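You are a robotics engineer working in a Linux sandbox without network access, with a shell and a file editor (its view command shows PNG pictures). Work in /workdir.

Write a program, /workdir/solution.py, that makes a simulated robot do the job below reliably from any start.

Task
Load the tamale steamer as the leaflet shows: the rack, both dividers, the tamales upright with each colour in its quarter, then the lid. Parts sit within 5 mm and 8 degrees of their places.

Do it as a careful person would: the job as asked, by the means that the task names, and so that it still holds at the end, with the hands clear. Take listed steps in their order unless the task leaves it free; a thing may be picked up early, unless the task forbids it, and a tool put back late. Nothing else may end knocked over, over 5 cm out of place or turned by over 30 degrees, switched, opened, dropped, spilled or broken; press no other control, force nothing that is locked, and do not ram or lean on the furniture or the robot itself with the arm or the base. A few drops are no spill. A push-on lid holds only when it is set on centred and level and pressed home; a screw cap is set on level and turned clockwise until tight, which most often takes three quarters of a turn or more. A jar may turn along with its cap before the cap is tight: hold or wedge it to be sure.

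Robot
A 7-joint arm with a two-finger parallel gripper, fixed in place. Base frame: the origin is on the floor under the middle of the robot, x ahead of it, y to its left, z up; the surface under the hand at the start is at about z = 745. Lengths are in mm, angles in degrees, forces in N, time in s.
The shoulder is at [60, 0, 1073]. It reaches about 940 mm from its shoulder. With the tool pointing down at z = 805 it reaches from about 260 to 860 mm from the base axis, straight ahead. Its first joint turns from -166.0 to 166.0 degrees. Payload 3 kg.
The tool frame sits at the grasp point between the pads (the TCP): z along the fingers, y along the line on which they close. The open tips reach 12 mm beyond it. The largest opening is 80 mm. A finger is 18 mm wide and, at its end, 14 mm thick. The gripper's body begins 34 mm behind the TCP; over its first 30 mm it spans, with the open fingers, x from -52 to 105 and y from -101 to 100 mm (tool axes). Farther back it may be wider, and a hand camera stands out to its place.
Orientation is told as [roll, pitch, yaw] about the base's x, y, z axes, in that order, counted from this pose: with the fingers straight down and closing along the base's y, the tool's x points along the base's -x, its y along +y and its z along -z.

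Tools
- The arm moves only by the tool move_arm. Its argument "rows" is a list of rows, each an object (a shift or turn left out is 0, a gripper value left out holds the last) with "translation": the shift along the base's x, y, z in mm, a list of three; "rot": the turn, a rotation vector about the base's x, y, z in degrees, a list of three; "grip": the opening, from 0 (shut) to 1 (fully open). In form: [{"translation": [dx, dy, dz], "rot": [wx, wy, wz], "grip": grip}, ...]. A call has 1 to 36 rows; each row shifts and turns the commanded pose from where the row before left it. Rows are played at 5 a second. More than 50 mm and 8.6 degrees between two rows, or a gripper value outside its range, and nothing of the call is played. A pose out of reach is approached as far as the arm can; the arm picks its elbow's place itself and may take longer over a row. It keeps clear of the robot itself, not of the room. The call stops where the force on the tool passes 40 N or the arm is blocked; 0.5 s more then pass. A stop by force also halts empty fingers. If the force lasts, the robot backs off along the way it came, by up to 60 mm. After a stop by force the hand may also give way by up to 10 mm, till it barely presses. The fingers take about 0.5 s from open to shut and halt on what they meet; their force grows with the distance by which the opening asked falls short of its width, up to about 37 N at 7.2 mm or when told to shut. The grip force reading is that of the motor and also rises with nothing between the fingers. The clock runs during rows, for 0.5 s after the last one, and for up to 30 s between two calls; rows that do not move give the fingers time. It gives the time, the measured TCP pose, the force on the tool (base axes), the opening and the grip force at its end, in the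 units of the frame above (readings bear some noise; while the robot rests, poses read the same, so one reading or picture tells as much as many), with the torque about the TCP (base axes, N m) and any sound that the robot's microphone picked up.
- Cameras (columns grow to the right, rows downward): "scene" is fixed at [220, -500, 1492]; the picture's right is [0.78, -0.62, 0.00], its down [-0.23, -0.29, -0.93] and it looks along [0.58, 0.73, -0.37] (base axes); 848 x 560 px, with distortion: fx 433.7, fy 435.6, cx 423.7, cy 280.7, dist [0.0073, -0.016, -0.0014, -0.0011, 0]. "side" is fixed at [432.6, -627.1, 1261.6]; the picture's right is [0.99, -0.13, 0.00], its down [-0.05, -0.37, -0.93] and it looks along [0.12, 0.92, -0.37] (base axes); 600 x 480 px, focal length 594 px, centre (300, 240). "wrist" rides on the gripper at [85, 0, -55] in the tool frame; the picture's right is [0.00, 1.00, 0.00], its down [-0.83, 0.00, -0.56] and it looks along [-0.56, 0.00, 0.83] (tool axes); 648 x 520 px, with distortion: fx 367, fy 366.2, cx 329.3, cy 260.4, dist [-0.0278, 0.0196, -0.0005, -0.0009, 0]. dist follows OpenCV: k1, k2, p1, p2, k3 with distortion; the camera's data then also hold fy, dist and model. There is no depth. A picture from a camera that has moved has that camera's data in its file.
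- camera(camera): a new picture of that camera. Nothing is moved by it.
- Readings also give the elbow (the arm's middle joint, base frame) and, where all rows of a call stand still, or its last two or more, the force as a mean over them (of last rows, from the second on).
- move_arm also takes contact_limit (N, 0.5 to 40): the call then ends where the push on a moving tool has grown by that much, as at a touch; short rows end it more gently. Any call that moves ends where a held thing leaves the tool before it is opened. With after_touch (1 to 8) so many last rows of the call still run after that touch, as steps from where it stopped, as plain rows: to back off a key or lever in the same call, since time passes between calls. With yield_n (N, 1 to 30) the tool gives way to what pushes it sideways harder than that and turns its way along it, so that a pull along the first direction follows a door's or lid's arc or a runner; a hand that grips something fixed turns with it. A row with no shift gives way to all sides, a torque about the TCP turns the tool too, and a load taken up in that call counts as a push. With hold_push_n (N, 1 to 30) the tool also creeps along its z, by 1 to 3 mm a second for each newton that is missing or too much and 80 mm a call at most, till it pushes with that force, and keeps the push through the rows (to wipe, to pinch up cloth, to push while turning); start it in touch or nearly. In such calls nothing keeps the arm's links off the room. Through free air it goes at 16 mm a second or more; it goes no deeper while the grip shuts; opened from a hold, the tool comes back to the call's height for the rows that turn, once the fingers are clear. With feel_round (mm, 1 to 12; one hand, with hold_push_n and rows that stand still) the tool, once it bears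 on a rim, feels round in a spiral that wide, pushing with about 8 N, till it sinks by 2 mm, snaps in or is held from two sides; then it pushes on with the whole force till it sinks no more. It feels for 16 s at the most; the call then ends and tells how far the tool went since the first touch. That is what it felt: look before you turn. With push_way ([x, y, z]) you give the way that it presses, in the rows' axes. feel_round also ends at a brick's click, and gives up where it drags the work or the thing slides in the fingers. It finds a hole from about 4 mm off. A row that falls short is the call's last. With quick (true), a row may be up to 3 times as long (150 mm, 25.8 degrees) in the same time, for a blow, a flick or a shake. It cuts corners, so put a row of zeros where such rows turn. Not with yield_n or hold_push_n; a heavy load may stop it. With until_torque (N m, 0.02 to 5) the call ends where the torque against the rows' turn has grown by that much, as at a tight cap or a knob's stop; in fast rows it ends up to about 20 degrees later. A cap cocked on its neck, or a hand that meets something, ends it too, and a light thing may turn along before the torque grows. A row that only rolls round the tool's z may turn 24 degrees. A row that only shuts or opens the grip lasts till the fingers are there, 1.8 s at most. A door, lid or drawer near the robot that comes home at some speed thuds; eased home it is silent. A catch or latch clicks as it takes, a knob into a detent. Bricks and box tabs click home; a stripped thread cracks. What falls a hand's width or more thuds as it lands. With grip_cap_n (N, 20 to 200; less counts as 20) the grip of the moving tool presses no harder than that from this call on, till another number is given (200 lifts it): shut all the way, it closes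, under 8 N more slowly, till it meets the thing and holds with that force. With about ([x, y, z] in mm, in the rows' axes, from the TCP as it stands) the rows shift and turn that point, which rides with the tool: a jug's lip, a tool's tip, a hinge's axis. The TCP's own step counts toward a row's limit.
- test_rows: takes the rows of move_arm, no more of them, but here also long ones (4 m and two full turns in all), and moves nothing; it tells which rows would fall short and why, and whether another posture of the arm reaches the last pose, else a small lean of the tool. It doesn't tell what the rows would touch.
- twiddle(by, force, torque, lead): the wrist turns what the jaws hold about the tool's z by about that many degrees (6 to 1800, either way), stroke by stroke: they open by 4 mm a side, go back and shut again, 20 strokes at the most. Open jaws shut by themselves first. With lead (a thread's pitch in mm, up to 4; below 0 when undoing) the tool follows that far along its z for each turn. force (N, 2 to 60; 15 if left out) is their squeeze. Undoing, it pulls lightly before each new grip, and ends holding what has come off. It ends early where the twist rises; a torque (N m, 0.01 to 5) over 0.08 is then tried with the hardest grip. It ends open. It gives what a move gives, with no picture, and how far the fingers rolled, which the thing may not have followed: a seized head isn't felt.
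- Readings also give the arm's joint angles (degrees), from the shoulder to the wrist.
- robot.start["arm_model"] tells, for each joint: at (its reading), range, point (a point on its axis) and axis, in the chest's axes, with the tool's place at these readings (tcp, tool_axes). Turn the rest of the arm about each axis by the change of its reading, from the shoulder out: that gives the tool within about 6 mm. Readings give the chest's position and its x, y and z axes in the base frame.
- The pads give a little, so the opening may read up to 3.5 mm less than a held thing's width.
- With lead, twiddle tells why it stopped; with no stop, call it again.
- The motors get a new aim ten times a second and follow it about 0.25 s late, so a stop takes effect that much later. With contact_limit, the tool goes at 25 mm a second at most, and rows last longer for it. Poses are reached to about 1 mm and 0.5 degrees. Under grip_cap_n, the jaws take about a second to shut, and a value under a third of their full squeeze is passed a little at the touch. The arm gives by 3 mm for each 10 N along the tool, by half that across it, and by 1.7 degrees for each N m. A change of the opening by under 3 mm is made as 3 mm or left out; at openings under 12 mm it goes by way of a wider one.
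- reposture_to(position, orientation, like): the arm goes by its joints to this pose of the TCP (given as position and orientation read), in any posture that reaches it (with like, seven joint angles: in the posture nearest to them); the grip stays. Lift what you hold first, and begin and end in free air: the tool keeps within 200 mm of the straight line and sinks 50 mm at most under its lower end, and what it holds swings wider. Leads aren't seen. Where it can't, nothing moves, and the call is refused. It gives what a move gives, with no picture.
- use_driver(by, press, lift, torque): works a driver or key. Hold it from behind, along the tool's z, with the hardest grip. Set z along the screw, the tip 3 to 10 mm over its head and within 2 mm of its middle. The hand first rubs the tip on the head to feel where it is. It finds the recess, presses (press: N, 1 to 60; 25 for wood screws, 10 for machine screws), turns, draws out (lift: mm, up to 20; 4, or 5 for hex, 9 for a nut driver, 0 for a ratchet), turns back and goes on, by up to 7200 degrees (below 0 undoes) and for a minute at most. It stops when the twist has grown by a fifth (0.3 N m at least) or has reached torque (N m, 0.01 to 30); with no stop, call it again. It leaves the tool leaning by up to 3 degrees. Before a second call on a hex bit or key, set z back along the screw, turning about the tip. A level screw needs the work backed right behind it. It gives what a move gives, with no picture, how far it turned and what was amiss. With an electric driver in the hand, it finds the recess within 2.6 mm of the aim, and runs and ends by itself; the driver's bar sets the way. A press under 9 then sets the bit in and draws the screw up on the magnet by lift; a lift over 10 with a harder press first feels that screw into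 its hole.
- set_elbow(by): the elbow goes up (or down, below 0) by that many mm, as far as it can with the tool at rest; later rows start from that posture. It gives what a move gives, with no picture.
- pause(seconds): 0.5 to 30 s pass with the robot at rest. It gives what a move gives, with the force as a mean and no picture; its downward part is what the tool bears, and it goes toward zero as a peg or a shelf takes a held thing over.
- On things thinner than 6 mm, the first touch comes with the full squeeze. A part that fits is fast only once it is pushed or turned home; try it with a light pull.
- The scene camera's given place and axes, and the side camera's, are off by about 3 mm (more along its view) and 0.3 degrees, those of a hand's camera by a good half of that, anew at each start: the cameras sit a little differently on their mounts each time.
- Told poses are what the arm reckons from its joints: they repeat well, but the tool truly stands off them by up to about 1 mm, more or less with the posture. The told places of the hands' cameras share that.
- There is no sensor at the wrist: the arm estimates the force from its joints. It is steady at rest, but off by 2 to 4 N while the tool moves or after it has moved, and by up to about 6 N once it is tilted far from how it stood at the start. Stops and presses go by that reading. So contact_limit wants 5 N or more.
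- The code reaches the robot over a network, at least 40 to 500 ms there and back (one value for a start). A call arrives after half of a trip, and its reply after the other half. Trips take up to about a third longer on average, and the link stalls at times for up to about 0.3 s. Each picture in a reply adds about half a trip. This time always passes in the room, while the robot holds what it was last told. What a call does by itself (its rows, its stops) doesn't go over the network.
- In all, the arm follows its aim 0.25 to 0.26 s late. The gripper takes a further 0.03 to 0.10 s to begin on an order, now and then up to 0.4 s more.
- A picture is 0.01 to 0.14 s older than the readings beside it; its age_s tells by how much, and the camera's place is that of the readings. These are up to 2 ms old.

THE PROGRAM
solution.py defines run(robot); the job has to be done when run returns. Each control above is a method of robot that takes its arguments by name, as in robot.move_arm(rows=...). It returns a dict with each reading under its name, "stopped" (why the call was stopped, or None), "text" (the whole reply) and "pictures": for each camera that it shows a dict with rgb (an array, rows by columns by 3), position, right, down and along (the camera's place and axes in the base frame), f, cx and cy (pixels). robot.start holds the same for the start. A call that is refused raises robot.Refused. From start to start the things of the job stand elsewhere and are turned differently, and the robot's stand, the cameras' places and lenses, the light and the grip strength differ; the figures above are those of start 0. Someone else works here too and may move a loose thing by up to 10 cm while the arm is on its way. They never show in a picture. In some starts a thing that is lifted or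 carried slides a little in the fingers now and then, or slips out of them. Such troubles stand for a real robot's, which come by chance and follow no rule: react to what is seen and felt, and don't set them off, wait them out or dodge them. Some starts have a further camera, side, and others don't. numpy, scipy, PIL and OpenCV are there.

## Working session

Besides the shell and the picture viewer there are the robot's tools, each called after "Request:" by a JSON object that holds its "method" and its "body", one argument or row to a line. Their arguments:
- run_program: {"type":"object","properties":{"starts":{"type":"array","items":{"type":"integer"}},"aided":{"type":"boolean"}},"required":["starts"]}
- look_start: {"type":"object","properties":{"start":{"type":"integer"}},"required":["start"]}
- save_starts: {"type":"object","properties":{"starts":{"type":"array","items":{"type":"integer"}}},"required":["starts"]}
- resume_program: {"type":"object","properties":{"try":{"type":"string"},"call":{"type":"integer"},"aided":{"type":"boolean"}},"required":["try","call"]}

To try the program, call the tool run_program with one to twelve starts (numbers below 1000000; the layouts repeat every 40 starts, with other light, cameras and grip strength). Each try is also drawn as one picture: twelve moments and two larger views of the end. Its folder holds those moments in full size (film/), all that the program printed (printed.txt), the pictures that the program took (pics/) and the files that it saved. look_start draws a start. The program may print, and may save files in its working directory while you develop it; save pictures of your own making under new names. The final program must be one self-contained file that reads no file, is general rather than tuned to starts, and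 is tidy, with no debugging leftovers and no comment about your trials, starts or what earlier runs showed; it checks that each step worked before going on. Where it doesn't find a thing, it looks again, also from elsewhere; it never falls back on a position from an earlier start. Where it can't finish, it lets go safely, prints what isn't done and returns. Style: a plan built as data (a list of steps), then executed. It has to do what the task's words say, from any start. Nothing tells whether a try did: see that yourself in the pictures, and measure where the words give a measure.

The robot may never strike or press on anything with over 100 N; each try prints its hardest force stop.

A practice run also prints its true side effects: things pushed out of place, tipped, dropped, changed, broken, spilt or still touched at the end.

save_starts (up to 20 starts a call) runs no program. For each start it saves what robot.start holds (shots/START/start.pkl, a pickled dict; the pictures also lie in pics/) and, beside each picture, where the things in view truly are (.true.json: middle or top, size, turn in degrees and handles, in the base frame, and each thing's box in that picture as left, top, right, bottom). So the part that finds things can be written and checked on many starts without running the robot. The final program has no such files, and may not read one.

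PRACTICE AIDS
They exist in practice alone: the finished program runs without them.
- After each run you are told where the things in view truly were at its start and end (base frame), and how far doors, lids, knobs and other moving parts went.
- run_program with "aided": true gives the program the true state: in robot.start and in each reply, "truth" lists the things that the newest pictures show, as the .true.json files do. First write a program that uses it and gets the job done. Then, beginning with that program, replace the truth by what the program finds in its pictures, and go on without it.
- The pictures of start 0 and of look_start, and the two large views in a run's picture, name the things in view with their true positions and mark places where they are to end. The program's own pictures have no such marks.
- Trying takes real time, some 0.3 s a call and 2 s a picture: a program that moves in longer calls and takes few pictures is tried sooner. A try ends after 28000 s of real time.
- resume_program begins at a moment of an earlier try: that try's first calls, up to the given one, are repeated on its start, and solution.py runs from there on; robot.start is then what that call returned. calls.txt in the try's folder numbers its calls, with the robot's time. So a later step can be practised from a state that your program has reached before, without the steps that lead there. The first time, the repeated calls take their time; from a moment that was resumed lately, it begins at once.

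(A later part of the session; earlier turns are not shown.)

Request:
{"method": "run_program", "body": {
  "starts": [21,0,1,3,4,6],
  "aided": true
}}

```text
start 21: the program ran to its end; ended at 531 s after 261 calls; force stops 0; side effects: none; picture: runs/014_start21/film.png
truly, at the start (base frame, mm): small tamale pot middle [428.0, 300.0, 821.0], turned -45.0 degrees; steamer rack middle [136.0, 526.0, 790.0], turned -144.0 degrees; lower divider middle [244.0, 590.0, 799.0], turned -45.0 degrees; upper divider middle [279.0, 626.0, 799.0], turned -45.0 degrees; frozen green tamale middle [362.0, 536.0, 804.0], turned 135.0 degrees; frozen green tamale middle [515.0, 20.0, 804.0], turned -134.0 degrees; frozen red tamale middle [201.0, 349.0, 804.0], turned 2.0 degrees; frozen red tamale middle [394.0, 466.0, 804.0], turned -124.0 degrees; frozen pink tamale middle [590.0, 258.0, 804.0], turned 164.0 degrees; frozen pink tamale middle [262.0, 419.0, 804.0], turned 47.0 degrees; frozen yellow tamale middle [534.0, 210.0, 804.0], turned -164.0 degrees; frozen yellow tamale middle [697.0, 231.0, 804.0], turned 66.0 degrees; glass steamer lid middle [658.0, 71.0, 777.0], turned -45.0 degrees; blue board middle [428.0, 300.0, 760.0], turned -45.0 degrees; steamer leaflet middle [672.0, 495.0, 878.0], turned -42.0 degrees
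truly, at the end (base frame, mm): small tamale pot middle [428.0, 300.0, 821.0], turned -45.0 degrees; steamer rack middle [428.0, 299.0, 794.0], turned 134.0 degrees; lower divider middle [428.0, 298.0, 827.0], turned -45.0 degrees; upper divider middle [428.0, 298.0, 827.0], turned -136.0 degrees; frozen green tamale middle [482.0, 320.0, 832.0], turned 149.0 degrees; frozen green tamale middle [483.0, 276.0, 832.0], turned -138.0 degrees; frozen red tamale middle [452.0, 353.0, 832.0], turned 10.0 degrees; frozen red tamale middle [408.0, 354.0, 832.0], turned -83.0 degrees; frozen pink tamale middle [370.0, 279.0, 832.0], turned -116.0 degrees; frozen pink tamale middle [371.0, 323.0, 832.0], turned -52.0 degrees; frozen yellow tamale middle [404.0, 244.0, 832.0], turned -63.0 degrees; frozen yellow tamale middle [448.0, 242.0, 832.0], turned 113.0 degrees; glass steamer lid middle [427.0, 299.0, 905.0], turned -16.0 degrees; blue board middle [428.0, 300.0, 760.0], turned -45.0 degrees; steamer leaflet middle [672.0, 495.0, 878.0], turned -42.0 degrees

start 0: the program ran to its end; ended at 479 s after 222 calls; force stops 0; side effects: none; picture: runs/014_start0/film.png
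truly, at the start (base frame, mm): small tamale pot middle [578.0, 298.0, 821.0], turned -46.0 degrees; steamer rack middle [224.0, 553.0, 786.0], turned -149.0 degrees; lower divider middle [397.0, 590.0, 799.0], turned -46.0 degrees; upper divider middle [433.0, 625.0, 799.0], turned -46.0 degrees; frozen green tamale middle [488.0, 441.0, 804.0], turned -46.0 degrees; frozen green tamale middle [703.0, 161.0, 804.0], turned 26.0 degrees; frozen red tamale middle [334.0, 271.0, 795.0], turned 122.0 degrees; frozen red tamale middle [538.0, 533.0, 804.0], turned -134.0 degrees; frozen pink tamale middle [794.0, 244.0, 804.0], turned -45.0 degrees; frozen pink tamale middle [437.0, 391.0, 804.0], turned -46.0 degrees; frozen yellow tamale middle [602.0, 79.0, 804.0], turned 53.0 degrees; frozen yellow tamale middle [844.0, 217.0, 804.0], turned -42.0 degrees; glass steamer lid middle [806.0, 66.0, 777.0], turned -46.0 degrees; blue board middle [578.0, 298.0, 760.0], turned -46.0 degrees
truly, at the end (base frame, mm): small tamale pot middle [578.0, 298.0, 821.0], turned -46.0 degrees; steamer rack middle [577.0, 299.0, 794.0], turned 133.0 degrees; lower divider middle [577.0, 298.0, 827.0], turned -47.0 degrees; upper divider middle [577.0, 299.0, 827.0], turned -137.0 degrees; frozen green tamale middle [634.0, 275.0, 832.0], turned 7.0 degrees; frozen green tamale middle [633.0, 319.0, 832.0], turned -66.0 degrees; frozen red tamale middle [603.0, 352.0, 832.0], turned 147.0 degrees; frozen red tamale middle [559.0, 354.0, 832.0], turned -108.0 degrees; frozen pink tamale middle [521.0, 277.0, 832.0], turned -155.0 degrees; frozen pink tamale middle [525.0, 322.0, 832.0], turned -8.0 degrees; frozen yellow tamale middle [601.0, 80.0, 804.0], turned 57.0 degrees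; frozen yellow tamale middle [844.0, 217.0, 804.0], turned -42.0 degrees; glass steamer lid middle [806.0, 66.0, 777.0], turned -46.0 degrees; blue board middle [578.0, 298.0, 760.0], turned -46.0 degrees
stand the first yellow tamale in: the yellow tamale slipped out of the fingers

start 1: the program ran to its end; ended at 391 s after 191 calls; force stops 0; side effects: none; picture: runs/014_start1/film.png
truly, at the start (base frame, mm): small tamale pot middle [402.0, 375.0, 821.0], turned -42.0 degrees; steamer rack middle [49.0, 598.0, 786.0], turned -170.0 degrees; lower divider middle [209.0, 626.0, 799.0], turned -45.0 degrees; upper divider middle [244.0, 661.0, 799.0], turned -45.0 degrees; frozen green tamale middle [345.0, 668.0, 795.0], turned -134.0 degrees; frozen green tamale middle [498.0, 243.0, 804.0], turned -121.0 degrees; frozen red tamale middle [122.0, 339.0, 795.0], turned -64.0 degrees; frozen red tamale middle [313.0, 491.0, 804.0], turned 167.0 degrees; frozen pink tamale middle [424.0, 124.0, 804.0], turned 94.0 degrees; frozen pink tamale middle [207.0, 477.0, 804.0], turned -8.0 degrees; frozen yellow tamale middle [476.0, 71.0, 804.0], turned 29.0 degrees; frozen yellow tamale middle [591.0, 320.0, 804.0], turned 132.0 degrees; glass steamer lid middle [658.0, 167.0, 777.0], turned 133.0 degrees; blue board middle [393.0, 336.0, 760.0], turned -45.0 degrees; steamer leaflet middle [633.0, 567.0, 878.0], turned -46.0 degrees
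truly, at the end (base frame, mm): small tamale pot middle [402.0, 375.0, 821.0], turned -42.0 degrees; steamer rack middle [401.0, 374.0, 794.0], turned 138.0 degrees; lower divider middle [401.0, 373.0, 827.0], turned -42.0 degrees; upper divider middle [401.0, 373.0, 827.0], turned -132.0 degrees; frozen green tamale middle [345.0, 668.0, 795.0], turned -134.0 degrees; frozen green tamale middle [497.0, 243.0, 804.0], turned -121.0 degrees; frozen red tamale middle [122.0, 339.0, 795.0], turned -64.0 degrees; frozen red tamale middle [313.0, 491.0, 804.0], turned 167.0 degrees; frozen pink tamale middle [424.0, 124.0, 804.0], turned 94.0 degrees; frozen pink tamale middle [207.0, 477.0, 804.0], turned -8.0 degrees; frozen yellow tamale middle [476.0, 71.0, 804.0], turned 29.0 degrees; frozen yellow tamale middle [591.0, 320.0, 804.0], turned 132.0 degrees; glass steamer lid middle [658.0, 167.0, 777.0], turned 133.0 degrees; blue board middle [393.0, 336.0, 760.0], turned -45.0 degrees; steamer leaflet middle [633.0, 567.0, 878.0], turned -46.0 degrees
stand the first green tamale in: the green tamale is not seen in the fingers
stand the first green tamale in: the green tamale was not found in its place
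stand the first green tamale in: the green tamale was not found in its place

start 3: the program ran to its end; ended at 409 s after 173 calls; force stops 0; side effects: none; picture: runs/014_start3/film.png
truly, at the start (base frame, mm): small tamale pot middle [499.0, 300.0, 821.0], turned -45.0 degrees; steamer rack middle [158.0, 490.0, 786.0], turned 175.0 degrees; lower divider middle [315.0, 590.0, 799.0], turned -45.0 degrees; upper divider middle [350.0, 626.0, 799.0], turned -45.0 degrees; frozen green tamale middle [431.0, 463.0, 804.0], turned 67.0 degrees; frozen green tamale middle [839.0, 279.0, 764.0], turned 134.0 degrees; frozen red tamale middle [260.0, 295.0, 795.0], turned 159.0 degrees; frozen red tamale middle [461.0, 532.0, 804.0], turned 50.0 degrees; frozen pink tamale middle [561.0, 181.0, 804.0], turned 18.0 degrees; frozen pink tamale middle [356.0, 392.0, 804.0], turned -45.0 degrees; frozen yellow tamale middle [506.0, 112.0, 804.0], turned -77.0 degrees; frozen yellow tamale middle [692.0, 260.0, 804.0], turned -45.0 degrees; glass steamer lid middle [748.0, 71.0, 777.0], turned -134.0 degrees
truly, at the end (base frame, mm): small tamale pot middle [499.0, 300.0, 821.0], turned -45.0 degrees; steamer rack middle [500.0, 301.0, 794.0], turned 134.0 degrees; lower divider middle [500.0, 301.0, 827.0], turned -46.0 degrees; upper divider middle [500.0, 302.0, 827.0], turned -136.0 degrees; frozen green tamale middle [553.0, 278.0, 832.0], turned -19.0 degrees; frozen green tamale middle [203.0, 508.0, 773.0], turned -152.0 degrees; frozen red tamale middle [260.0, 295.0, 795.0], turned 159.0 degrees; frozen red tamale middle [461.0, 532.0, 804.0], turned 50.0 degrees; frozen pink tamale middle [561.0, 181.0, 804.0], turned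 18.0 degrees; frozen pink tamale middle [356.0, 392.0, 804.0], turned -45.0 degrees; frozen yellow tamale middle [506.0, 112.0, 804.0], turned -77.0 degrees; frozen yellow tamale middle [692.0, 260.0, 804.0], turned -45.0 degrees; glass steamer lid middle [748.0, 71.0, 777.0], turned -134.0 degrees
stand the second green tamale in: the green tamale slipped out of the fingers

start 4: the program ran to its end; ended at 262 s after 115 calls; force stops 0; side effects: none; picture: runs/014_start4/film.png
truly, at the start (base frame, mm): small tamale pot middle [605.0, 336.0, 821.0], turned -45.0 degrees; steamer rack middle [285.0, 539.0, 790.0], turned -78.0 degrees; lower divider middle [421.0, 626.0, 799.0], turned -45.0 degrees; upper divider middle [456.0, 661.0, 799.0], turned -45.0 degrees; frozen green tamale middle [598.0, 538.0, 804.0], turned 114.0 degrees; frozen green tamale middle [707.0, 168.0, 804.0], turned -164.0 degrees; frozen red tamale middle [398.0, 261.0, 795.0], turned -59.0 degrees; frozen red tamale middle [576.0, 700.0, 795.0], turned 48.0 degrees; frozen pink tamale middle [697.0, 54.0, 804.0], turned -9.0 degrees; frozen pink tamale middle [463.0, 427.0, 804.0], turned -45.0 degrees; frozen yellow tamale middle [644.0, 122.0, 804.0], turned 122.0 degrees; frozen yellow tamale middle [815.0, 317.0, 804.0], turned -145.0 degrees; glass steamer lid middle [834.0, 106.0, 777.0], turned -45.0 degrees
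truly, at the end (base frame, mm): small tamale pot middle [605.0, 336.0, 821.0], turned -45.0 degrees; steamer rack middle [606.0, 336.0, 794.0], turned -136.0 degrees; lower divider middle [607.0, 336.0, 827.0], turned -47.0 degrees; upper divider middle [607.0, 336.0, 827.0], turned -136.0 degrees; frozen green tamale middle [598.0, 539.0, 804.0], turned 110.0 degrees; frozen green tamale middle [660.0, 310.0, 832.0], turned -159.0 degrees; frozen red tamale middle [398.0, 261.0, 795.0], turned -59.0 degrees; frozen red tamale middle [576.0, 700.0, 795.0], turned 48.0 degrees; frozen pink tamale middle [697.0, 54.0, 804.0], turned -9.0 degrees; frozen pink tamale middle [463.0, 427.0, 804.0], turned -45.0 degrees; frozen yellow tamale middle [644.0, 122.0, 804.0], turned 122.0 degrees; frozen yellow tamale middle [815.0, 317.0, 804.0], turned -145.0 degrees; glass steamer lid middle [834.0, 106.0, 777.0], turned -45.0 degrees; blue board middle [605.0, 336.0, 760.0], turned -45.0 degrees; steamer leaflet middle [884.0, 562.0, 878.0], turned -56.0 degrees
stand the second green tamale in: the green tamale slipped out of the fingers

start 6: the program ran to its end; ended at 734 s after 326 calls; force stops 0; side effects: none; picture: runs/014_start6/film.png
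truly, at the start (base frame, mm): small tamale pot middle [534.0, 336.0, 821.0], turned -45.0 degrees; steamer rack middle [230.0, 554.0, 790.0], turned 168.0 degrees; lower divider middle [350.0, 626.0, 799.0], turned -45.0 degrees; upper divider middle [386.0, 661.0, 799.0], turned -45.0 degrees; frozen green tamale middle [443.0, 478.0, 804.0], turned -45.0 degrees; frozen green tamale middle [720.0, 322.0, 804.0], turned 127.0 degrees; frozen red tamale middle [286.0, 323.0, 795.0], turned 15.0 degrees; frozen red tamale middle [503.0, 694.0, 795.0], turned -3.0 degrees; frozen pink tamale middle [660.0, 270.0, 804.0], turned 34.0 degrees; frozen pink tamale middle [406.0, 410.0, 804.0], turned 162.0 degrees; frozen yellow tamale middle [547.0, 136.0, 804.0], turned 124.0 degrees; frozen yellow tamale middle [636.0, 42.0, 804.0], turned -67.0 degrees; glass steamer lid middle [764.0, 106.0, 777.0], turned -45.0 degrees; blue board middle [534.0, 336.0, 760.0], turned -45.0 degrees
truly, at the end (base frame, mm): small tamale pot middle [533.0, 334.0, 821.0], turned -46.0 degrees; steamer rack middle [533.0, 332.0, 794.0], turned 133.0 degrees; lower divider middle [533.0, 332.0, 827.0], turned -47.0 degrees; upper divider middle [534.0, 332.0, 827.0], turned -137.0 degrees; frozen green tamale middle [588.0, 312.0, 832.0], turned -68.0 degrees; frozen green tamale middle [590.0, 356.0, 832.0], turned -150.0 degrees; frozen red tamale middle [558.0, 389.0, 832.0], turned 40.0 degrees; frozen red tamale middle [514.0, 390.0, 832.0], turned 40.0 degrees; frozen pink tamale middle [476.0, 313.0, 832.0], turned 80.0 degrees; frozen pink tamale middle [479.0, 358.0, 832.0], turned -172.0 degrees; frozen yellow tamale middle [514.0, 278.0, 832.0], turned 162.0 degrees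; frozen yellow tamale middle [554.0, 277.0, 832.0], turned 3.0 degrees; glass steamer lid middle [766.0, 105.0, 777.0], turned -45.0 degrees; teal t-shirt middle [1052.0, 45.0, 781.0], its own corners (two of the hem, then the upper outer ends) [[1111.0, -8.0, 750.0], [1055.0, 38.0, 750.0], [1087.0, 149.0, 750.0], [1037.0, -48.0, 750.0]], the middle of its top edge [1009.0, 121.0, 754.0], 21% lying open; washing tray middle [1061.0, 49.0, 775.0], turned 45.0 degrees; blue board middle [534.0, 336.0, 760.0], turned -45.0 degrees
put the lid on: something is in the way, 4 mm above the goal
put the lid on: something is in the way, 4 mm above the goal
put the lid on: something is in the way, 3 mm above the goal
```

```bash
cd /workdir; ls runs/014_start21 runs/014_start21/film; for s in 21 0 1 3 4 6; do tail -1 runs/014_start$s/log.txt; done; grep -v '  mv' runs/014_start21/log.txt | grep -v world | cut -c1-190
```

```text
runs/014_start21:
calls.txt
film
film.png
log.txt
pics
pics.pkl
printed.txt
solution.py

runs/014_start21/film:
00_0s.png
01_33s.png
02_56s.png
03_83s.png
04_116s.png
05_155s.png
06_184s.png
07_235s.png
08_293s.png
09_365s.png
10_432s.png
11_531s.png
[261] end real 779.30 cpu 54.92
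[222] end real 704.02 cpu 49.63
[191] end real 559.11 cpu 64.87
[173] end real 598.92 cpu 45.16
[115] end real 375.27 cpu 31.09
[326] end real 1024.67 cpu 56.86
[0] == find the board
[0] == find the parts
[9] == check the hand camera
[18] mount [-0.1  1.1  1.3] [-0.1  0.1  0. ] 0.45
[18] == put the rack in
[22] pot [427.9 298.6 821.5] yaw -46.3 tilt 0.0 | true [-0.1 -1.4  0.5] dyaw -1.3 tilt 0 moved [0. 0. 0.] q 0.62
[23] grip rack load 1.29 [ 0.  0. 75.] 444.07 43.85
[25] hover rack [136.2 525.1 789.1] yaw -54.5 tilt 0.2 | true [ 0.2 -0.9 -0.9] dyaw -0.5 tilt 0 moved [-1.8 -1.2  0.2]
[33] held rack [428.6 299.  942.2] yaw -135.8 tilt 0.7 | true [ 0.6 -1.  -0.8] dyaw 0.2 tilt 1 slid [-0.2 -0.6  0.2] [-0.4  0.1 -0.1]
[33] pot [427.9 298.6 821.5] yaw -46.3 tilt 0.0 | true [-0.1 -1.4  0.5] dyaw -1.3 tilt 0 moved [0. 0. 0.] q 0.09
[41] pot [427.7 298.2 821.5] yaw -46.2 tilt 0.0 | true [-0.3 -1.8  0.5] dyaw -1.2 tilt 0 moved [0. 0. 0.] q 0.62
[41] check rack [427.4 298.6 793. ] yaw -136.3 tilt 0.3 | true [ 0.4 -1.4 -1. ] dyaw -0.3 tilt 0 inpot [-0.6  0.2  3. ] -0.1
[41] == put the lower divider in
[42] grip lower divider load 1.38 [ 0.  0. 81.] 528.82 62.77
[44] hover lower divider [243.8 589.6 799. ] yaw -45.0 tilt 0.0 | true [-0.2 -0.4  0. ] dyaw -0.0 tilt 0 moved [0.1 1.6 0. ]
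[52] pot [427.5 299.1 821.5] yaw -46.2 tilt 0.0 | true [-0.5 -0.9  0.5] dyaw -1.2 tilt 0 moved [-0.2  0.9  0. ] q 0.53
[52] slot rack [427.5 298.7 792.9] yaw -136.3 tilt 0.4 | true [ 0.5 -1.3 -1.1] dyaw -0.3 tilt 0 inpot [ 0.2 -0.1  2.9] -0.2
[61] pot [427.6 298.8 821.5] yaw -46.2 tilt 0.0 | true [-0.4 -1.2  0.5] dyaw -1.2 tilt 0 moved [0. 0. 0.] q 0.63
[61] check lower divider [426.8 298.9 827.5] yaw -46.4 tilt 0.0 | true [-1.2 -0.1  0.5] dyaw -0.4 tilt 0 inpot [-0.7 -0.5 28.5] -0.2
[61] check rack [427.  298.8 793. ] yaw -136.3 tilt 0.2 | true [-0.  -1.2 -1. ] dyaw -0.3 tilt 0 inpot [-0.6 -0.4  3. ] -0.1
[61] == put the upper divider in
[62] grip upper divider load 3.38 [-20.   0.  81.] 581.56 62.85
[64] hover upper divider [280.  623.9 799. ] yaw -44.9 tilt 0.0 | true [ 1.  -2.1  0. ] dyaw 0.1 tilt 0 moved [1.4 1.2 0. ]
[72] pot [426.8 299.1 821.5] yaw -46.2 tilt 0.0 | true [-1.2 -0.9  0.5] dyaw -1.2 tilt 0 moved [-0.8  0.3  0. ] q 0.58
[72] slot rack [427.5 298.8 792.8] yaw -136.4 tilt 0.2 | true [ 0.5 -1.2 -1.2] dyaw -0.4 tilt 0 inpot [0.7 0.3 2.8] -0.1
[81] pot [427.9 298.7 821.5] yaw -46.3 tilt 0.0 | true [-0.1 -1.3  0.5] dyaw -1.3 tilt 0 moved [0. 0. 0.] q 0.61
[81] check upper divider [426.1 299.4 827.5] yaw -136.2 tilt 0.0 | true [-1.9 -1.6  0.5] dyaw -0.2 tilt 0 inpot [-1.6 -0.8 28.5] 0.1
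[81] check rack [427.4 298.8 793. ] yaw -136.3 tilt 0.3 | true [ 0.4 -1.2 -1. ] dyaw -0.3 tilt 0 inpot [-0.5 -0.2  3. ] -0.1
[81] == stand the first green tamale in
[82] grip green tamale load 1.04 [  0.   0. 100.] 366.29 -2.15
[84] hover green tamale [515.4  18.4 801.6] yaw 0.0 tilt 0.0 | true [ 0.4 -1.6 -2.4] dyaw 44.0 tilt 0 moved [ 1.6  1.3 -2.4]
[90] seat 42.00 0.00 room 4.67 twist -37.32
[92] held green tamale [484.1 274.2 956.2] yaw -4.0 tilt 0.9 | true [ 1.1 -1.8 -1.8] dyaw 44.0 tilt 1 slid [-0.8 -0.9 -0.4] [-0.5  0.5 -0. ]
[92] pot [427.6 299.2 821.5] yaw -46.3 tilt 0.0 | true [-0.4 -0.8  0.5] dyaw -1.3 tilt 0 moved [-0.3  0.4  0. ] q 0.60
[93] seat 42.00 0.00 room 5.20 twist -37.87
[100] pot [427.4 299.3 821.5] yaw -46.3 tilt 0.0 | true [-0.6 -0.7  0.5] dyaw -1.3 tilt 0 moved [-0.1  0.1  0. ] q 0.73
[100] check green tamale [482.7 275.  832.5] yaw -46.3 tilt 0.0 | true [-0.3 -1.   0.5] dyaw 1.7 tilt 0 inpot [55.7 23.2 28.5] -0.0
[100] == stand the second green tamale in
[101] grip green tamale load 1.07 [  0.   0. 100.] 524.48 -30.52
[103] hover green tamale [363.  534.9 802.2] yaw 0.0 tilt 0.0 | true [ 1.  -1.1 -1.8] dyaw -45.0 tilt 0 moved [ 1.6  1.7 -1.8]
[109] seat 60.00 1.30 room 4.45 twist 6.78
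[111] held green tamale [482.8 318.9 956.4] yaw 13.5 tilt 2.1 | true [ 0.8 -1.1 -1.6] dyaw -44.5 tilt 2 slid [-0.5 -0.2 -0. ] [ 0.4 -0.8 -0. ]
[111] pot [427.3 299.  821.5] yaw -46.3 tilt 0.0 | true [-0.7 -1.   0.5] dyaw -1.3 tilt 0 moved [-0.1 -0.3  0. ] q 0.53
[112] seat 60.00 1.30 room 4.38 twist 6.91
[119] pot [427.7 298.7 821.5] yaw -46.3 tilt 0.0 | true [-0.3 -1.3  0.5] dyaw -1.3 tilt 0 moved [ 0.4 -0.3  0. ] q 0.74
[119] check green tamale [482.3 319.1 832.5] yaw -46.3 tilt 0.0 | true [ 0.3 -1.9  0.5] dyaw -15.3 tilt 0 inpot [23.  53.6 28.5] -0.0
[119] check green tamale [483.1 274.9 832.5] yaw -46.3 tilt 0.0 | true [ 0.1 -1.1  0.5] dyaw 1.7 tilt 0 inpot [55.5 23.5 28.5] -0.0
[119] == stand the first red tamale in
[120] grip red tamale load 1.03 [  0.   0. 100.] 286.45 7.07
[122] hover red tamale [201.4 348.6 801.9] yaw 0.0 tilt 0.0 | true [ 0.4 -0.4 -2.1] dyaw -2.0 tilt 0 moved [ 0.8  1.8 -2.1]
[128] seat 54.00 0.00 room 5.01 twist 40.58
[130] held red tamale [451.  354.2 954.9] yaw 8.0 tilt 0.8 | true [ 0.  -0.8 -1.1] dyaw -2.0 tilt 1 slid [-0.   0.1  0.5] [-0.7 -0.8 -0. ]
[130] pot [427.8 298.3 821.5] yaw -46.3 tilt 0.0 | true [-0.2 -1.7  0.5] dyaw -1.3 tilt 0 moved [ 0.1 -0.4  0. ] q 0.63
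[131] seat 54.00 0.00 room 5.01 twist 40.16
[138] pot [428.1 298.4 821.5] yaw -46.3 tilt 0.0 | true [ 0.1 -1.6  0.5] dyaw -1.3 tilt 0 moved [0.3 0.1 0. ] q 0.75
[138] check green tamale [482.5 319.5 832.5] yaw -46.3 tilt 0.0 | true [ 0.5 -1.5  0.5] dyaw -15.3 tilt 0 inpot [22.4 53.9 28.5] -0.0
[138] check red tamale [452.5 352.3 832.5] yaw -46.3 tilt 0.0 | true [ 0.5 -1.7  0.5] dyaw 33.7 tilt 0 inpot [-22.1  54.9  28.5] -0.0
[138] == stand the second red tamale in
[139] grip red tamale load 1.65 [  0.   0. 100.] 484.46 35.72
[141] hover red tamale [394.5 465.  802. ] yaw 0.0 tilt 0.0 | true [ 0.5 -1.  -2. ] dyaw 34.0 tilt 0 moved [ 0.4  0.2 -2. ]
[147] seat 84.00 0.00 room 4.50 twist 82.15
[149] held red tamale [407.4 354.  955.9] yaw 37.7 tilt 1.5 | true [ 0.4 -1.  -2.1] dyaw 33.7 tilt 1 slid [-0.   0.1 -0. ] [ 0.8  0.9 -0. ]
[149] pot [428.6 298.1 821.5] yaw -46.3 tilt 0.0 | true [ 0.6 -1.9  0.5] dyaw -1.3 tilt 0 moved [ 0.5 -0.3  0. ] q 0.47
[150] seat 87.00 0.00 room 4.00 twist 85.68
[157] pot [428.3 298.  821.5] yaw -46.3 tilt 0.0 | true [ 0.3 -2.   0.5] dyaw -1.3 tilt 0 moved [-0.3 -0.1  0. ] q 0.56
[157] check red tamale [452.3 352.1 832.5] yaw -46.3 tilt 0.0 | true [ 0.3 -1.9  0.5] dyaw 33.7 tilt 0 inpot [-22.5  54.7  28.5] -0.0
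[157] check red tamale [408.2 353.4 832.5] yaw -46.3 tilt 0.0 | true [ 0.2 -1.6  0.5] dyaw 36.7 tilt 0 inpot [-53.9  23.8  28.5] -0.0
[157] == stand the first pink tamale in
[158] grip pink tamale load 1.03 [  0.   0. 100.] 376.18 85.88
[160] hover pink tamale NONE 
[164] grip pink tamale load 1.16 [  0.   0. 100.] 376.55 25.85
[166] hover pink tamale [262.8 418.  803.3] yaw 0.0 tilt 0.0 | true [ 0.8 -1.  -0.7] dyaw 43.0 tilt 0 moved [ 0.3 -0.  -0.7]
[172] seat -48.00 0.00 room 4.67 twist -49.99
[174] held pink tamale [373.7 320.  955.6] yaw -94.2 tilt 0.8 | true [ 0.7 -1.  -1.4] dyaw 42.8 tilt 0 slid [-1. -1.  1.] [ 0.2 -0.9 -0. ]
[174] pot [428.6 299.  821.5] yaw -46.3 tilt 0.0 | true [ 0.6 -1.   0.5] dyaw -1.3 tilt 0 moved [0.3 1.  0. ] q 0.56
[175] seat -51.00 0.00 room 4.86 twist -52.80
[182] pot [428.1 298.6 821.5] yaw -46.3 tilt 0.0 | true [ 0.1 -1.4  0.5] dyaw -1.3 tilt 0 moved [-0.5 -0.4  0. ] q 0.54
[182] check red tamale [407.4 353.6 832.5] yaw -46.3 tilt 0.0 | true [-0.6 -1.4  0.5] dyaw 36.7 tilt 0 inpot [-54.   23.1  28.5] -0.0
[182] check pink tamale [370.8 322.  832.5] yaw -46.3 tilt 0.0 | true [-0.2 -2.   0.5] dyaw 5.7 tilt 0 inpot [-56.4 -25.2  28.5] -0.0
[182] == stand the second pink tamale in
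[183] grip pink tamale load 1.64 [  0.   0. 100.] 500.30 -55.71
[185] hover pink tamale [590.9 257.  803.4] yaw 0.0 tilt 0.0 | true [ 0.9 -1.  -0.6] dyaw 16.0 tilt 0 moved [ 1.   1.7 -0.6]
[191] seat 120.00 1.30 room 3.64 twist 2.94
[193] held pink tamale [371.7 275.6 955.5] yaw 73.4 tilt 1.8 | true [ 0.7 -1.4 -1.5] dyaw 16.4 tilt 2 slid [ 1.1 -0.7  0.6] [-0.1 -0.9  0. ]
[193] pot [428.2 299.4 821.5] yaw -46.3 tilt 0.0 | true [ 0.2 -0.6  0.5] dyaw -1.3 tilt 0 moved [0.2 0.8 0. ] q 0.51
[194] seat 126.00 1.30 room 3.83 twist 8.32
[201] pot [427.9 299.5 821.5] yaw -46.3 tilt 0.0 | true [-0.1 -0.5  0.5] dyaw -1.3 tilt 0 moved [-0.3  0.2  0. ] q 0.52
[201] check pink tamale [370.6 322.  832.5] yaw -46.3 tilt 0.0 | true [-0.4 -2.   0.5] dyaw 5.7 tilt 0 inpot [-55.8 -25.9  28.5] -0.0
[201] check pink tamale [370.2 278.1 832.5] yaw -46.3 tilt 0.0 | true [ 0.2 -0.9  0.5] dyaw -20.3 tilt 0 inpot [-24.5 -56.5  28.5] -0.0
[201] == stand the first yellow tamale in
[202] grip yellow tamale load 1.86 [  0.   0. 100.] 430.70 -38.81
[204] hover yellow tamale [534.2 208.8 802.5] yaw 0.0 tilt 0.0 | true [ 0.2 -1.2 -1.5] dyaw -16.0 tilt 0 moved [-0.2 -0.7 -1.5]
[210] seat 144.00 0.00 room 5.01 twist 47.45
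[212] held yellow tamale [405.  243.2 956.3] yaw 97.3 tilt 1.3 | true [-0.  -0.8 -1.7] dyaw -15.7 tilt 0 slid [ 1.2 -0.1 -0. ] [ 0.6 -0.7 -0. ]
[212] pot [428.  299.3 821.5] yaw -46.3 tilt 0.0 | true [ 0.  -0.7  0.5] dyaw -1.3 tilt 0 moved [ 0.1 -0.2  0. ] q 0.52
[213] seat 147.00 0.00 room 5.00 twist 50.26
[220] pot [427.8 299.1 821.5] yaw -46.3 tilt 0.0 | true [-0.2 -0.9  0.5] dyaw -1.3 tilt 0 moved [-0.2 -0.2  0. ] q 0.54
[220] check pink tamale [370.2 277.2 832.5] yaw -46.3 tilt 0.0 | true [ 0.2 -1.8  0.5] dyaw -20.3 tilt 0 inpot [-24.  -56.8  28.5] -0.0
[220] check yellow tamale [404.  242.9 832.5] yaw -46.3 tilt 0.0 | true [-0.  -1.1  0.5] dyaw 16.7 tilt 0 inpot [ 24.1 -56.   28.5] -0.0
[220] == stand the second yellow tamale in
[221] grip yellow tamale load 1.05 [  0.   0. 100.] 587.93 55.15
[223] hover yellow tamale [696.8 229.1 803.7] yaw 0.0 tilt 0.0 | true [-0.2 -1.9 -0.3] dyaw 24.0 tilt 0 moved [ 1.2 -0.5 -0.3]
[229] seat 108.00 2.60 room 2.28 twist 103.80
[231] held yellow tamale [444.7 242.4 953.4] yaw 61.7 tilt 2.6 | true [ 0.7 -1.6 -1.6] dyaw 29.7 tilt 2 slid [-0.4  0.5  3. ] [ 0.8 -0.8  0. ]
[231] pot [428.2 298.9 821.5] yaw -46.3 tilt 0.0 | true [ 0.2 -1.1  0.5] dyaw -1.3 tilt 0 moved [ 0.4 -0.2  0. ] q 0.60
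[232] seat 99.00 2.60 room 2.78 twist 95.70
[239] pot [428.4 298.9 821.5] yaw -46.3 tilt 0.0 | true [ 0.4 -1.1  0.5] dyaw -1.3 tilt 0 moved [ 0.1 -0.   0. ] q 0.61
[239] check green tamale [483.6 274.5 832.5] yaw -46.3 tilt 0.0 | true [ 0.6 -1.5  0.5] dyaw 1.7 tilt 0 inpot [55.8 23.  28.5] -0.0
[239] check yellow tamale [404.6 242.6 832.5] yaw -46.3 tilt 0.0 | true [ 0.6 -1.4  0.5] dyaw 16.7 tilt 0 inpot [ 24.2 -56.   28.5] -0.0
[239] check yellow tamale [448.7 240.7 832.5] yaw -46.3 tilt 0.0 | true [ 0.7 -1.3  0.5] dyaw 20.7 tilt 0 inpot [ 56.  -25.6  28.5] -0.0
[239] == put the lid on
[242] pot [428.1 298.  821.5] yaw -46.2 tilt 0.0 | true [ 0.1 -2.   0.5] dyaw -1.2 tilt 0 moved [0. 0. 0.] q 0.56
[243] grip lid load 1.64 [ 0.  0. 43.] 520.52 -5.88
[245] hover lid [659.   69.3 777.8] yaw -45.1 tilt 0.5 | true [ 1.  -1.7  0.8] dyaw -0.1 tilt 0 moved [ 1.6  2.4 -0.8]
[253] held lid [427.9 297.4 929.6] yaw -16.2 tilt 1.9 | true [ 0.9 -0.6  1.6] dyaw -0.2 tilt 2 slid [ 0.5 -1.7 -0.1] [-1.9  0.2 -0. ]
[253] pot [428.1 298.  821.5] yaw -46.2 tilt 0.0 | true [ 0.1 -2.   0.5] dyaw -1.2 tilt 0 moved [0. 0. 0.] q 0.35
[261] check lid [426.8 297.9 904.7] yaw -16.2 tilt 0.3 | true [-0.2 -1.1 -0.3] dyaw -0.2 tilt 0 inpot [ -0.9  -0.9 127.2] 30.0
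[261] end real 779.30 cpu 54.92
```

```bash
cd /workdir; for s in 0 4; do echo "--- $s"; grep -B14 -A4 SETBACK runs/014_start$s/log.txt | cut -c1-210; done; echo '--- 3';  grep -A200 'second green' runs/014_start3/log.txt | cut -c1-210; echo '--- held'; for s in 0 1 3 4 6; do echo $s; grep ' held ' runs/014_start$s/log.txt | sed 's/\] held/ /; s/\[[0-9. ]*\] yaw.*| //' | cut -c1-150; done
```

```text
--- 0
[207]   mv [ 523.3  278.5 1004.3] err [ 0.3  0.3 -0.1] 0.00 F [ 1.4  0.6 -0.8] gap 35.20   
[208]   mv [ 523.3  278.5 1004.3] err [0. 0. 0.] 0.00 F [ 1.4  0.5 -0.7] gap 80.10 {'grip': 80.0}  
[209] pot [577.8 298.6 821.5] yaw -46.7 tilt 0.0 | true [-0.2  0.6  0.5] dyaw -0.7 tilt 0 moved [-0.1 -0.3  0. ] q 0.49
[209] check pink tamale [521.9 323.1 832.5] yaw -46.7 tilt 0.0 | true [-3.1  1.1  0.5] dyaw -38.7 tilt 0 inpot [-56.2 -23.9  28.5] 0.0
[209] check pink tamale [520.1 278.2 832.5] yaw -46.7 tilt 0.0 | true [-0.9  1.2  0.5] dyaw 18.3 tilt 0 inpot [-24.7 -56.   28.5] 0.0
[209] == stand the first yellow tamale in
[210] grip yellow tamale load 1.04 [  0.   0. 100.] 459.62 6.51
[211]   mv [601.8  80.3 929.5] err [ 0.2 -0.5  0.5] 0.17 F [-0.1  0.9  1.2] gap 80.10   
[212] hover yellow tamale [601.2  80.5 803.7] yaw 0.0 tilt 0.0 | true [-0.8  1.5 -0.3] dyaw 37.0 tilt 0 moved [-0.3 -0.3 -0.3]
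[213]   mv [601.6  80.5 929.5] err [-0.2  0.2  0. ] 0.10 F [0.  0.9 1.1] gap 51.90 {'grip': 52}  
[214]   mv [601.6  80.7 887.7] err [ 0.4  0.2 -1. ] 0.14 F [0.9 0.1 0.7] gap 51.90   
[215]   mv [600.6  80.5 853.5] err [-0.6 -0.  -0.2] 0.14 F [0.3 1.4 0.2] gap 51.90 {'contact_limit': 7.0}  
[216]   mv [600.6  80.4 853.6] err [ 0.  -0.1  0.1] 0.10 F [0.3 1.8 0.3] gap 29.70 {'grip': 0}  
[217]   mv [600.8  80.3 881.8] err [ 0.2 -0.1 -1.8] 0.10 F [ 0.7  1.  -2.8] gap 0.00  STOP stopped in row 7: the held thing left the tool; the commanded pose is now the measured one  stopped in row 7
[217] SETBACK the yellow tamale slipped out of the fingers
[220]   mv [ 624.3   83.  1062. ] err [-0.3  0.4  0. ] 0.24 F [ 1.6  2.7 -3.3] gap 0.00   
[221]   mv [ 624.3   82.9 1061.9] err [ 0.  -0.1 -0.1] 0.10 F [ 1.6  2.9 -3.4] gap 80.10 {'grip': 80.0}  
[222] end real 704.02 cpu 49.63
--- 4
[99]   mv [662.5 311.1 908.7] err [-0.6  0.1 -0.6] 0.10 F [-1.1 -1.2  0.5] gap 35.40   
[100]   mv [ 662.8  311.1 1003.3] err [ 0.3  0.  -0.4] 0.14 F [2.2 0.9 1.6] gap 35.40   
[101]   mv [ 662.9  311.2 1003.3] err [0.1 0.1 0. ] 0.10 F [2.3 1.1 1.6] gap 80.00 {'grip': 80.0}  
[102] pot [606.5 334.7 821.5] yaw -46.1 tilt 0.0 | true [ 1.5 -1.3  0.5] dyaw -1.1 tilt 0 moved [ 0.4 -0.   0. ] q 0.52
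[102] check green tamale [662.  309.8 832.5] yaw -46.1 tilt 0.0 | true [ 2.  -0.2  0.5] dyaw 22.9 tilt 0 inpot [56.4 22.7 28.5] 0.0
[102] == stand the second green tamale in
[103] grip green tamale load 1.22 [  0.   0. 100.] 673.57 105.08
[104]   mv [599.  538.4 928.6] err [-0.2  0.8 -0.4] 0.22 F [-0.1 -0.5  1.9] gap 80.00   
[105] hover green tamale [599.2 537.3 803.7] yaw 0.0 tilt 0.0 | true [ 1.2 -0.7 -0.3] dyaw -24.0 tilt 0 moved [-0.  -0.2 -0.3]
[106]   mv [599.4 538.  929.1] err [ 0.4 -0.4  0.5] 0.10 F [ 0.5 -0.3  1.9] gap 52.00 {'grip': 52}  
[107]   mv [598.8 537.2 888.3] err [-0.4 -0.1 -0.4] 0.28 F [ 1.1 -2.2  3.2] gap 52.00   
[108]   mv [599.4 536.5 854.4] err [ 0.2 -0.8  0.7] 0.41 F [ 1.3 -1.5  2.7] gap 52.00 {'contact_limit': 7.0}  
[109]   mv [599.4 536.4 854.6] err [ 0.  -0.1  0.2] 0.10 F [ 1.1 -1.8  3.1] gap 29.30 {'grip': 0}  
[110]   mv [600.  536.8 883.1] err [ 0.6  0.4 -1.5] 0.10 F [ 1.2 -0.8  1.2] gap 0.00  STOP stopped in row 7: the held thing left the tool; the commanded pose is now the measured one  stopped in row 7
[110] SETBACK the green tamale slipped out of the fingers
[113]   mv [ 584.4  520.  1063. ] err [-0.2 -0.9  0.2] 0.23 F [ 0.8 -0.1  0.4] gap 0.00   
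[114]   mv [ 584.4  520.2 1062.9] err [ 0.   0.2 -0.1] 0.00 F [ 0.7 -0.1  0.3] gap 80.00 {'grip': 80.0}  
[115] end real 375.27 cpu 31.09
--- 3
[100] == stand the second green tamale in
[101] grip green tamale lay 14.32 [ 0.  0. 22.] 683.34 28.62
[102]   mv [818.8 259.1 839.1] err [ 0.1 -0.2  0.5] 0.10 F [ 1.  -0.9  1.5] gap 79.90   
[103] hover green tamale [836.6 277.7 766.7] yaw 0.0 tilt 91.5 | true [-2.4 -1.3  2.7] dyaw -44.0 tilt 90 moved [-2.3 -0.9  3.9]
[104]   mv [818.8 259.1 839.3] err [0.  0.  0.2] 0.00 F [ 1.  -0.9  1.5] gap 52.10 {'grip': 52}  
[105]   mv [816.8 258.1 802.6] err [ 0.3 -0.2  0.2] 0.11 F [-0.3 -0.8  0.9] gap 52.10   
[106]   mv [816.7 257.7 767. ] err [ 0.2 -0.6 -0.4] 0.11 F [-0.4 -1.3  1.4] gap 52.10 {'contact_limit': 7.0}  
[107]   mv [816.5 257.7 766.9] err [-0.2  0.  -0.1] 0.00 F [-0.2 -1.5  1. ] gap 36.70 {'grip': 0}  
[108]   mv [816.5 257.5 796.8] err [ 0.  -0.2 -0.1] 0.10 F [ 0.2 -0.7 -0.5] gap 36.70   
[110]   mv [269.8 486.1 927.4] err [ 55.9 -23.  124.4] 7.57 F [-1.7 -0.3 -1. ] gap 36.70   
[111]   mv [214.2 509.7 803.9] err [0.3 0.6 0.9] 0.28 F [-0.8 -1.5 -0.5] gap 36.70   
[112] held green tamale [200.3 535.5 801.8] yaw 74.4 tilt 88.6 | true [ 1.3 -0.5  0.8] dyaw -44.6 tilt 89 slid [-0.8 -0.9  2.3] [ 1.  -1.6 -0. ]
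[113]   mv [214.2 507.7 795.4] err [ 0.3  0.  -0.4] 0.24 F [-1.5 -0.3  0.1] gap 36.70   
[114]   mv [214.  508.  775.2] err [0.1 0.3 7.4] 0.28 F [-0.7 -0.6  1.2] gap 36.70 {'contact_limit': 7.0} STOP stopped in row 6: the force on the tool changed by as much as was asked; the commanded pose now lie
[115]   mv [214.1 508.  775.2] err [0.1 0.  0. ] 0.00 F [-0.7 -0.3  0.5] gap 59.80 {'grip': 60}  
[116]   mv [214.1 507.3 835. ] err [ 0.  -0.7 -0.2] 0.51 F [-0.2 -0.2  0.1] gap 59.80   
[117] grip green tamale stand 14.20 [ 0.  0. 78.] 624.33 37.30
[118]   mv [185.6 558.1 847.9] err [-0.3  0.5 -0.1] 0.24 F [ 0.1 -0.3 -0.3] gap 59.80   
[119]   mv [185.6 558.1 848.1] err [0.  0.  0.2] 0.00 F [ 0.1 -0.2 -0.4] gap 79.70 {'grip': 80.0}  
[120] hover green tamale [198.5 534.9 770. ] yaw 0.0 tilt 92.5 | true [-0.5  0.9 -2. ] dyaw -30.0 tilt 90 moved [-1.5  1.6 -0.8]
[121] grip green tamale lay 10.63 [ 0.  0. 50.] 480.34 43.44
[122]   mv [198.3 535.  845.1] err [-0.2  0.1  0.1] 0.21 F [-0.5  0.5 -0.2] gap 79.70   
[123] hover green tamale [199.7 533.8 774.3] yaw -0.0 tilt 92.6 | true [ 0.7 -0.2  2.3] dyaw -30.0 tilt 90 moved [ 1.4 -1.   4.4]
[124]   mv [198.3 534.9 844.8] err [ 0.  -0.1 -0.3] 0.00 F [-0.2 -0.6 -0.4] gap 51.60 {'grip': 52}  
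[125]   mv [200.1 533.3 809.3] err [ 0.4 -0.5 -0. ] 0.40 F [ 0.4 -1.4  0.9] gap 51.60   
[126]   mv [199.7 534.1 774.1] err [ 0.   0.3 -0.2] 0.50 F [1.5 0.3 0.2] gap 51.60 {'contact_limit': 7.0}  
[127]   mv [199.5 533.9 774. ] err [-0.2 -0.2 -0.1] 0.10 F [1.1 0.1 0.5] gap 36.50 {'grip': 0}  
[128]   mv [199.6 534.3 804.8] err [0.1 0.4 0.8] 0.00 F [-0.4  0.5 -0.9] gap 36.50   
[130]   mv [199.7 533.  803.2] err [-0.2 -0.3  0.2] 0.24 F [-0.6  0.8 -0.5] gap 36.50   
[131] held green tamale [200.5 532.4 802.7] yaw 0.1 tilt 88.5 | true [ 1.5 -1.6  1.7] dyaw -26.9 tilt 87 slid [ 0.9 -0.4  0.5] [-0.4 -1.4 -0. ]
[132]   mv [199.3 533.9 793.2] err [ 0.2 -0.1 -0.3] 0.31 F [ 0.8  0.5 -0.2] gap 36.50   
[133]   mv [198.9 534.6 774.1] err [-0.2  0.6  8.6] 0.29 F [ 0.1 -1.1  0.9] gap 36.50 {'contact_limit': 7.0} STOP stopped in row 6: the force on the tool changed by as much as was asked; the commanded pose now 
[134]   mv [199.5 534.4 774. ] err [ 0.6 -0.2 -0.1] 0.00 F [ 0.2 -0.5  0.5] gap 60.50 {'grip': 60}  
[135]   mv [199.2 534.3 833.4] err [-0.3 -0.1 -0.6] 0.00 F [-0.9 -0.5  0.6] gap 60.50   
[136] grip green tamale stand 14.16 [ 0.  0. 78.] 624.33 37.30
[137]   mv [185.5 557.5 847.8] err [-0.4 -0.1 -0.2] 0.45 F [ 0.3 -0.5 -0.6] gap 60.50   
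[138]   mv [185.5 557.4 847.9] err [ 0.  -0.1  0.1] 0.10 F [ 0.4 -0.6 -0.6] gap 79.90 {'grip': 80.0}  
[139] hover green tamale [198.8 536.3 770.4] yaw 0.0 tilt 92.4 | true [-0.2  0.3 -1.6] dyaw -30.0 tilt 90 moved [-1.2  2.9 -0.6]
[140] grip green tamale lay 9.98 [ 0.  0. 50.] 481.16 43.56
[141]   mv [198.4 536.1 845.4] err [-0.4 -0.2  0. ] 0.42 F [-1.1 -1.  -0.2] gap 79.90   
[142] hover green tamale [199.6 535.4 774.1] yaw -0.0 tilt 92.6 | true [ 0.6 -0.6  2.1] dyaw -30.0 tilt 90 moved [ 1.1 -0.7  4. ]
[143]   mv [198.6 536.1 845.6] err [0.2 0.  0.2] 0.00 F [-1.1 -0.9 -0.2] gap 52.10 {'grip': 52}  
[144]   mv [200.2 536.3 808.5] err [ 0.6  0.9 -0.6] 0.26 F [-1.1 -0.4  0.7] gap 52.10   
[145]   mv [199.5 535.8 774.1] err [-0.1  0.4 -0. ] 0.34 F [-0.9 -1.5 -0.8] gap 52.10 {'contact_limit': 7.0}  
[146]   mv [199.6 535.5 774.4] err [ 0.1 -0.3  0.3] 0.41 F [-0.1 -1.   0.2] gap 36.50 {'grip': 0}  
[147]   mv [199.7 535.6 804.8] err [0.1 0.1 0.4] 0.10 F [ 0.6 -0.8 -0.8] gap 36.50   
[149]   mv [200.  533.9 803. ] err [0.1 0.6 0. ] 0.10 F [ 0.2 -0.6  0.2] gap 36.50   
[150] held green tamale [201.  532.5 798.2] yaw 0.6 tilt 88.1 | true [ 1.  -0.5  1.2] dyaw -26.4 tilt 87 slid [ 1.8 -0.1  4.8] [-0.9 -1.9  0. ]
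[151]   mv [198.6 534.1 798.2] err [-0.1 -0.8  0.5] 0.33 F [-0.1 -0.2 -0.2] gap 36.50   
[152]   mv [198.6 535.  778.4] err [-0.1  0.1  8.7] 0.24 F [1.  0.1 0. ] gap 36.50 {'contact_limit': 7.0} STOP stopped in row 6: the force on the tool changed by as much as was asked; the commanded pose now lie
[153]   mv [198.6 535.  778.4] err [0. 0. 0.] 0.00 F [ 0.8  0.9 -0.5] gap 60.50 {'grip': 60}  
[154]   mv [198.6 535.  837.8] err [ 0.   0.  -0.6] 0.00 F [ 0.1 -0.3 -0.6] gap 60.50   
[155] grip green tamale stand 14.15 [ 0.  0. 78.] 624.33 37.30
[156]   mv [185.2 557.6 848.1] err [-0.7  0.   0.1] 0.51 F [ 1.   0.5 -1.8] gap 60.50   
[157]   mv [185.4 557.2 848.1] err [ 0.2 -0.4  0. ] 0.10 F [ 1.   0.7 -2. ] gap 79.90 {'grip': 80.0}  
[158] hover green tamale [199.2 534.8 770.8] yaw 0.0 tilt 92.4 | true [ 0.2  0.8 -2.2] dyaw -30.0 tilt 90 moved [-0.7  1.5 -0.1]
[159] grip green tamale lay 9.46 [ 0.  0. 50.] 479.96 43.65
[160]   mv [199.8 535.3 845.6] err [ 0.6  0.5 -0.2] 0.06 F [ 0.1 -0.7  0.2] gap 79.90   
[161] hover green tamale [200.1 533.8 774.8] yaw 0.0 tilt 92.7 | true [ 1.1 -0.2  1.8] dyaw -30.0 tilt 90 moved [ 1.1 -0.8  4.3]
[162]   mv [199.9 535.2 845.8] err [ 0.1 -0.1  0.2] 0.10 F [ 0.1 -0.7  0.2] gap 52.10 {'grip': 52}  
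[163]   mv [199.6 533.7 809. ] err [-0.5 -0.1 -0.8] 0.31 F [-0.8 -0.4 -0.1] gap 52.10   
[164]   mv [200.3 534.1 774.7] err [ 0.2  0.3 -0.1] 0.31 F [-0.3 -0.6 -0.5] gap 52.10 {'contact_limit': 7.0}  
[165]   mv [200.2 534.2 774.6] err [-0.1  0.1 -0.1] 0.00 F [-0.1 -0.6 -0.5] gap 36.50 {'grip': 0}  
[166]   mv [200.1 533.5 805.5] err [-0.1 -0.7  0.9] 0.43 F [-0.1  1.3 -1.5] gap 36.50   
[168]   mv [200.6 532.6 890.9] err [ 0.7 -0.7 87.9] 2.92 F [ 0.6  0.6 -1. ] gap 0.00  STOP stopped in row 6: the held thing left the tool; the commanded pose is now the measured one  stopped in row 6
[168] SETBACK the green tamale slipped out of the fingers
[171]   mv [ 207.5  554.8 1062.6] err [ 0.1 -0.1 -0.1] 0.11 F [ 0.7  1.2 -1.9] gap 0.00   
[172]   mv [ 207.5  554.9 1062.7] err [0.  0.1 0.1] 0.14 F [ 0.7  1.2 -1.9] gap 79.90 {'grip': 80.0}  
[173] end real 598.92 cpu 45.16
--- held
0
[47  rack true [-0.6  2.  -0.9] dyaw 0.2 tilt 0 slid [0.1 1.5 0.2] [ 0.2 -0.1 -0. ]
[106  green tamale true [-1.9  1.9 -2.1] dyaw -44.5 tilt 1 slid [-1.3 -0.5 -0.1] [-0.  1. -0.]
[125  green tamale true [ 0.1  2.2 -1.8] dyaw -27.0 tilt 0 slid [0.  1.4 0.7] [0.6 0.4 0. ]
[144  red tamale true [-0.7  3.  -1.9] dyaw -32.0 tilt 1 slid [-1.1  0.6  0.2] [0.5 1.  0. ]
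[163  red tamale true [-1.1  2.8 -2.6] dyaw 44.0 tilt 0 slid [-0.6 -0.5  0.2] [0.  0.6 0. ]
[182  pink tamale true [-1.4  1.  -1. ] dyaw -44.9 tilt 1 slid [-0.2 -0.7  0.6] [-0.4  0.6 -0. ]
[201  pink tamale true [ 0.2  2.  -1.3] dyaw -44.5 tilt 2 slid [-0.4  1.5  0.7] [-0.2 -1.3  0. ]
[217]   mv [600.8  80.3 881.8] err [ 0.2 -0.1 -1.8] 0.10 F [ 0.7  1.  -2.8] gap 0.00  STOP stopped in row 7: the held thing left the tool; the command
1
[64  rack true [-1.   0.5  0.8] dyaw -0.2 tilt 0 slid [ 0.9  0.1 -0.1] [-0.1 -0.2 -0.3]
[123  green tamale NONE 
3
[33  rack true [ 0.   1.7 -0.3] dyaw 0.5 tilt 1 slid [ 0.   1.4 -0.6] [-0.2 -0.1  0.2]
[92  green tamale true [ 0.7  1.1 -1.6] dyaw 27.1 tilt 1 slid [0.3 1.3 6.9] [ 0.6  0.2 -0. ]
[112  green tamale true [ 1.3 -0.5  0.8] dyaw -44.6 tilt 89 slid [-0.8 -0.9  2.3] [ 1.  -1.6 -0. ]
[131  green tamale true [ 1.5 -1.6  1.7] dyaw -26.9 tilt 87 slid [ 0.9 -0.4  0.5] [-0.4 -1.4 -0. ]
[150  green tamale true [ 1.  -0.5  1.2] dyaw -26.4 tilt 87 slid [ 1.8 -0.1  4.8] [-0.9 -1.9  0. ]
[168]   mv [200.6 532.6 890.9] err [ 0.7 -0.7 87.9] 2.92 F [ 0.6  0.6 -1. ] gap 0.00  STOP stopped in row 6: the held thing left the tool; the command
4
[34  rack true [ 1.4 -0.5 -0.2] dyaw 0.1 tilt 0 slid [-0.1 -0.6  0.3] [ 0.1  0.  -0.2]
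[94  green tamale true [ 0.1  0.1 -1.8] dyaw -15.3 tilt 1 slid [-0.9  0.2  0.4] [-0.2  0.9 -0. ]
[110]   mv [600.  536.8 883.1] err [ 0.6  0.4 -1.5] 0.10 F [ 1.2 -0.8  1.2] gap 0.00  STOP stopped in row 7: the held thing left the tool; the command
6
[35  rack true [ 0.5 -2.3  0.3] dyaw 0.6 tilt 0 slid [-0.6 -1.2 -0.2] [-0.2  0.  -0. ]
[94  green tamale true [ 0.7 -3.  -0.7] dyaw -45.0 tilt 1 slid [-0.5 -1.3 -1.2] [-1.2 -0.7  0. ]
[113  green tamale true [ 1.6 -2.5 -0.7] dyaw -37.2 tilt 1 slid [ 2.4 -1.1  0.2] [-0.6  0.2  0. ]
[132  red tamale true [ 0.6 -1.8 -1.2] dyaw -14.4 tilt 1 slid [-0.2  0.4 -1.1] [-0.8  0.  -0. ]
[152  red tamale true [ 1.2  0.3 -0.9] dyaw 2.7 tilt 0 slid [-2.   0.5 -0.2] [0.  0.7 0. ]
[168  red tamale true [ 0.5 -2.  -1.2] dyaw 2.8 tilt 1 slid [-0.5  1.1 -0.9] [0.6 0.2 0. ]
[187  pink tamale true [ 0.5 -2.  -0.1] dyaw 16.7 tilt 1 slid [-1.3  0.9  0.1] [ 0.7 -0.1 -0. ]
[206  pink tamale true [ 1.3 -2.7 -0.5] dyaw -34.3 tilt 3 slid [ 1.  -1.  -0.1] [ 0.  -0.8  0. ]
[225  yellow tamale true [ 0.6 -1.7 -0.4] dyaw -33.9 tilt 1 slid [ 0.3  0.1 -0.4] [ 0.2 -1.1  0. ]
[244  yellow tamale true [ 0.3 -1.1 -1.6] dyaw -23.1 tilt 1 slid [-0.9  1.5  0.8] [-0.6  0.8 -0. ]
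[266  lid true [ 1.8 -1.9  2.9] dyaw 0.3 tilt 1 slid [ 0.1 -1.2 -1.4] [ 0.2  0.3 -0. ]
[291  lid true [ 1.6 -1.4  2.9] dyaw 0.9 tilt 1 slid [ 0.4 -1.3 -1.9] [-0.1  0.2  0. ]
[316  lid true [ 1.3 -1.4  2.7] dyaw 1.0 tilt 0 slid [-0.1 -1.2 -1.2] [-0.1  0.3 -0. ]
```

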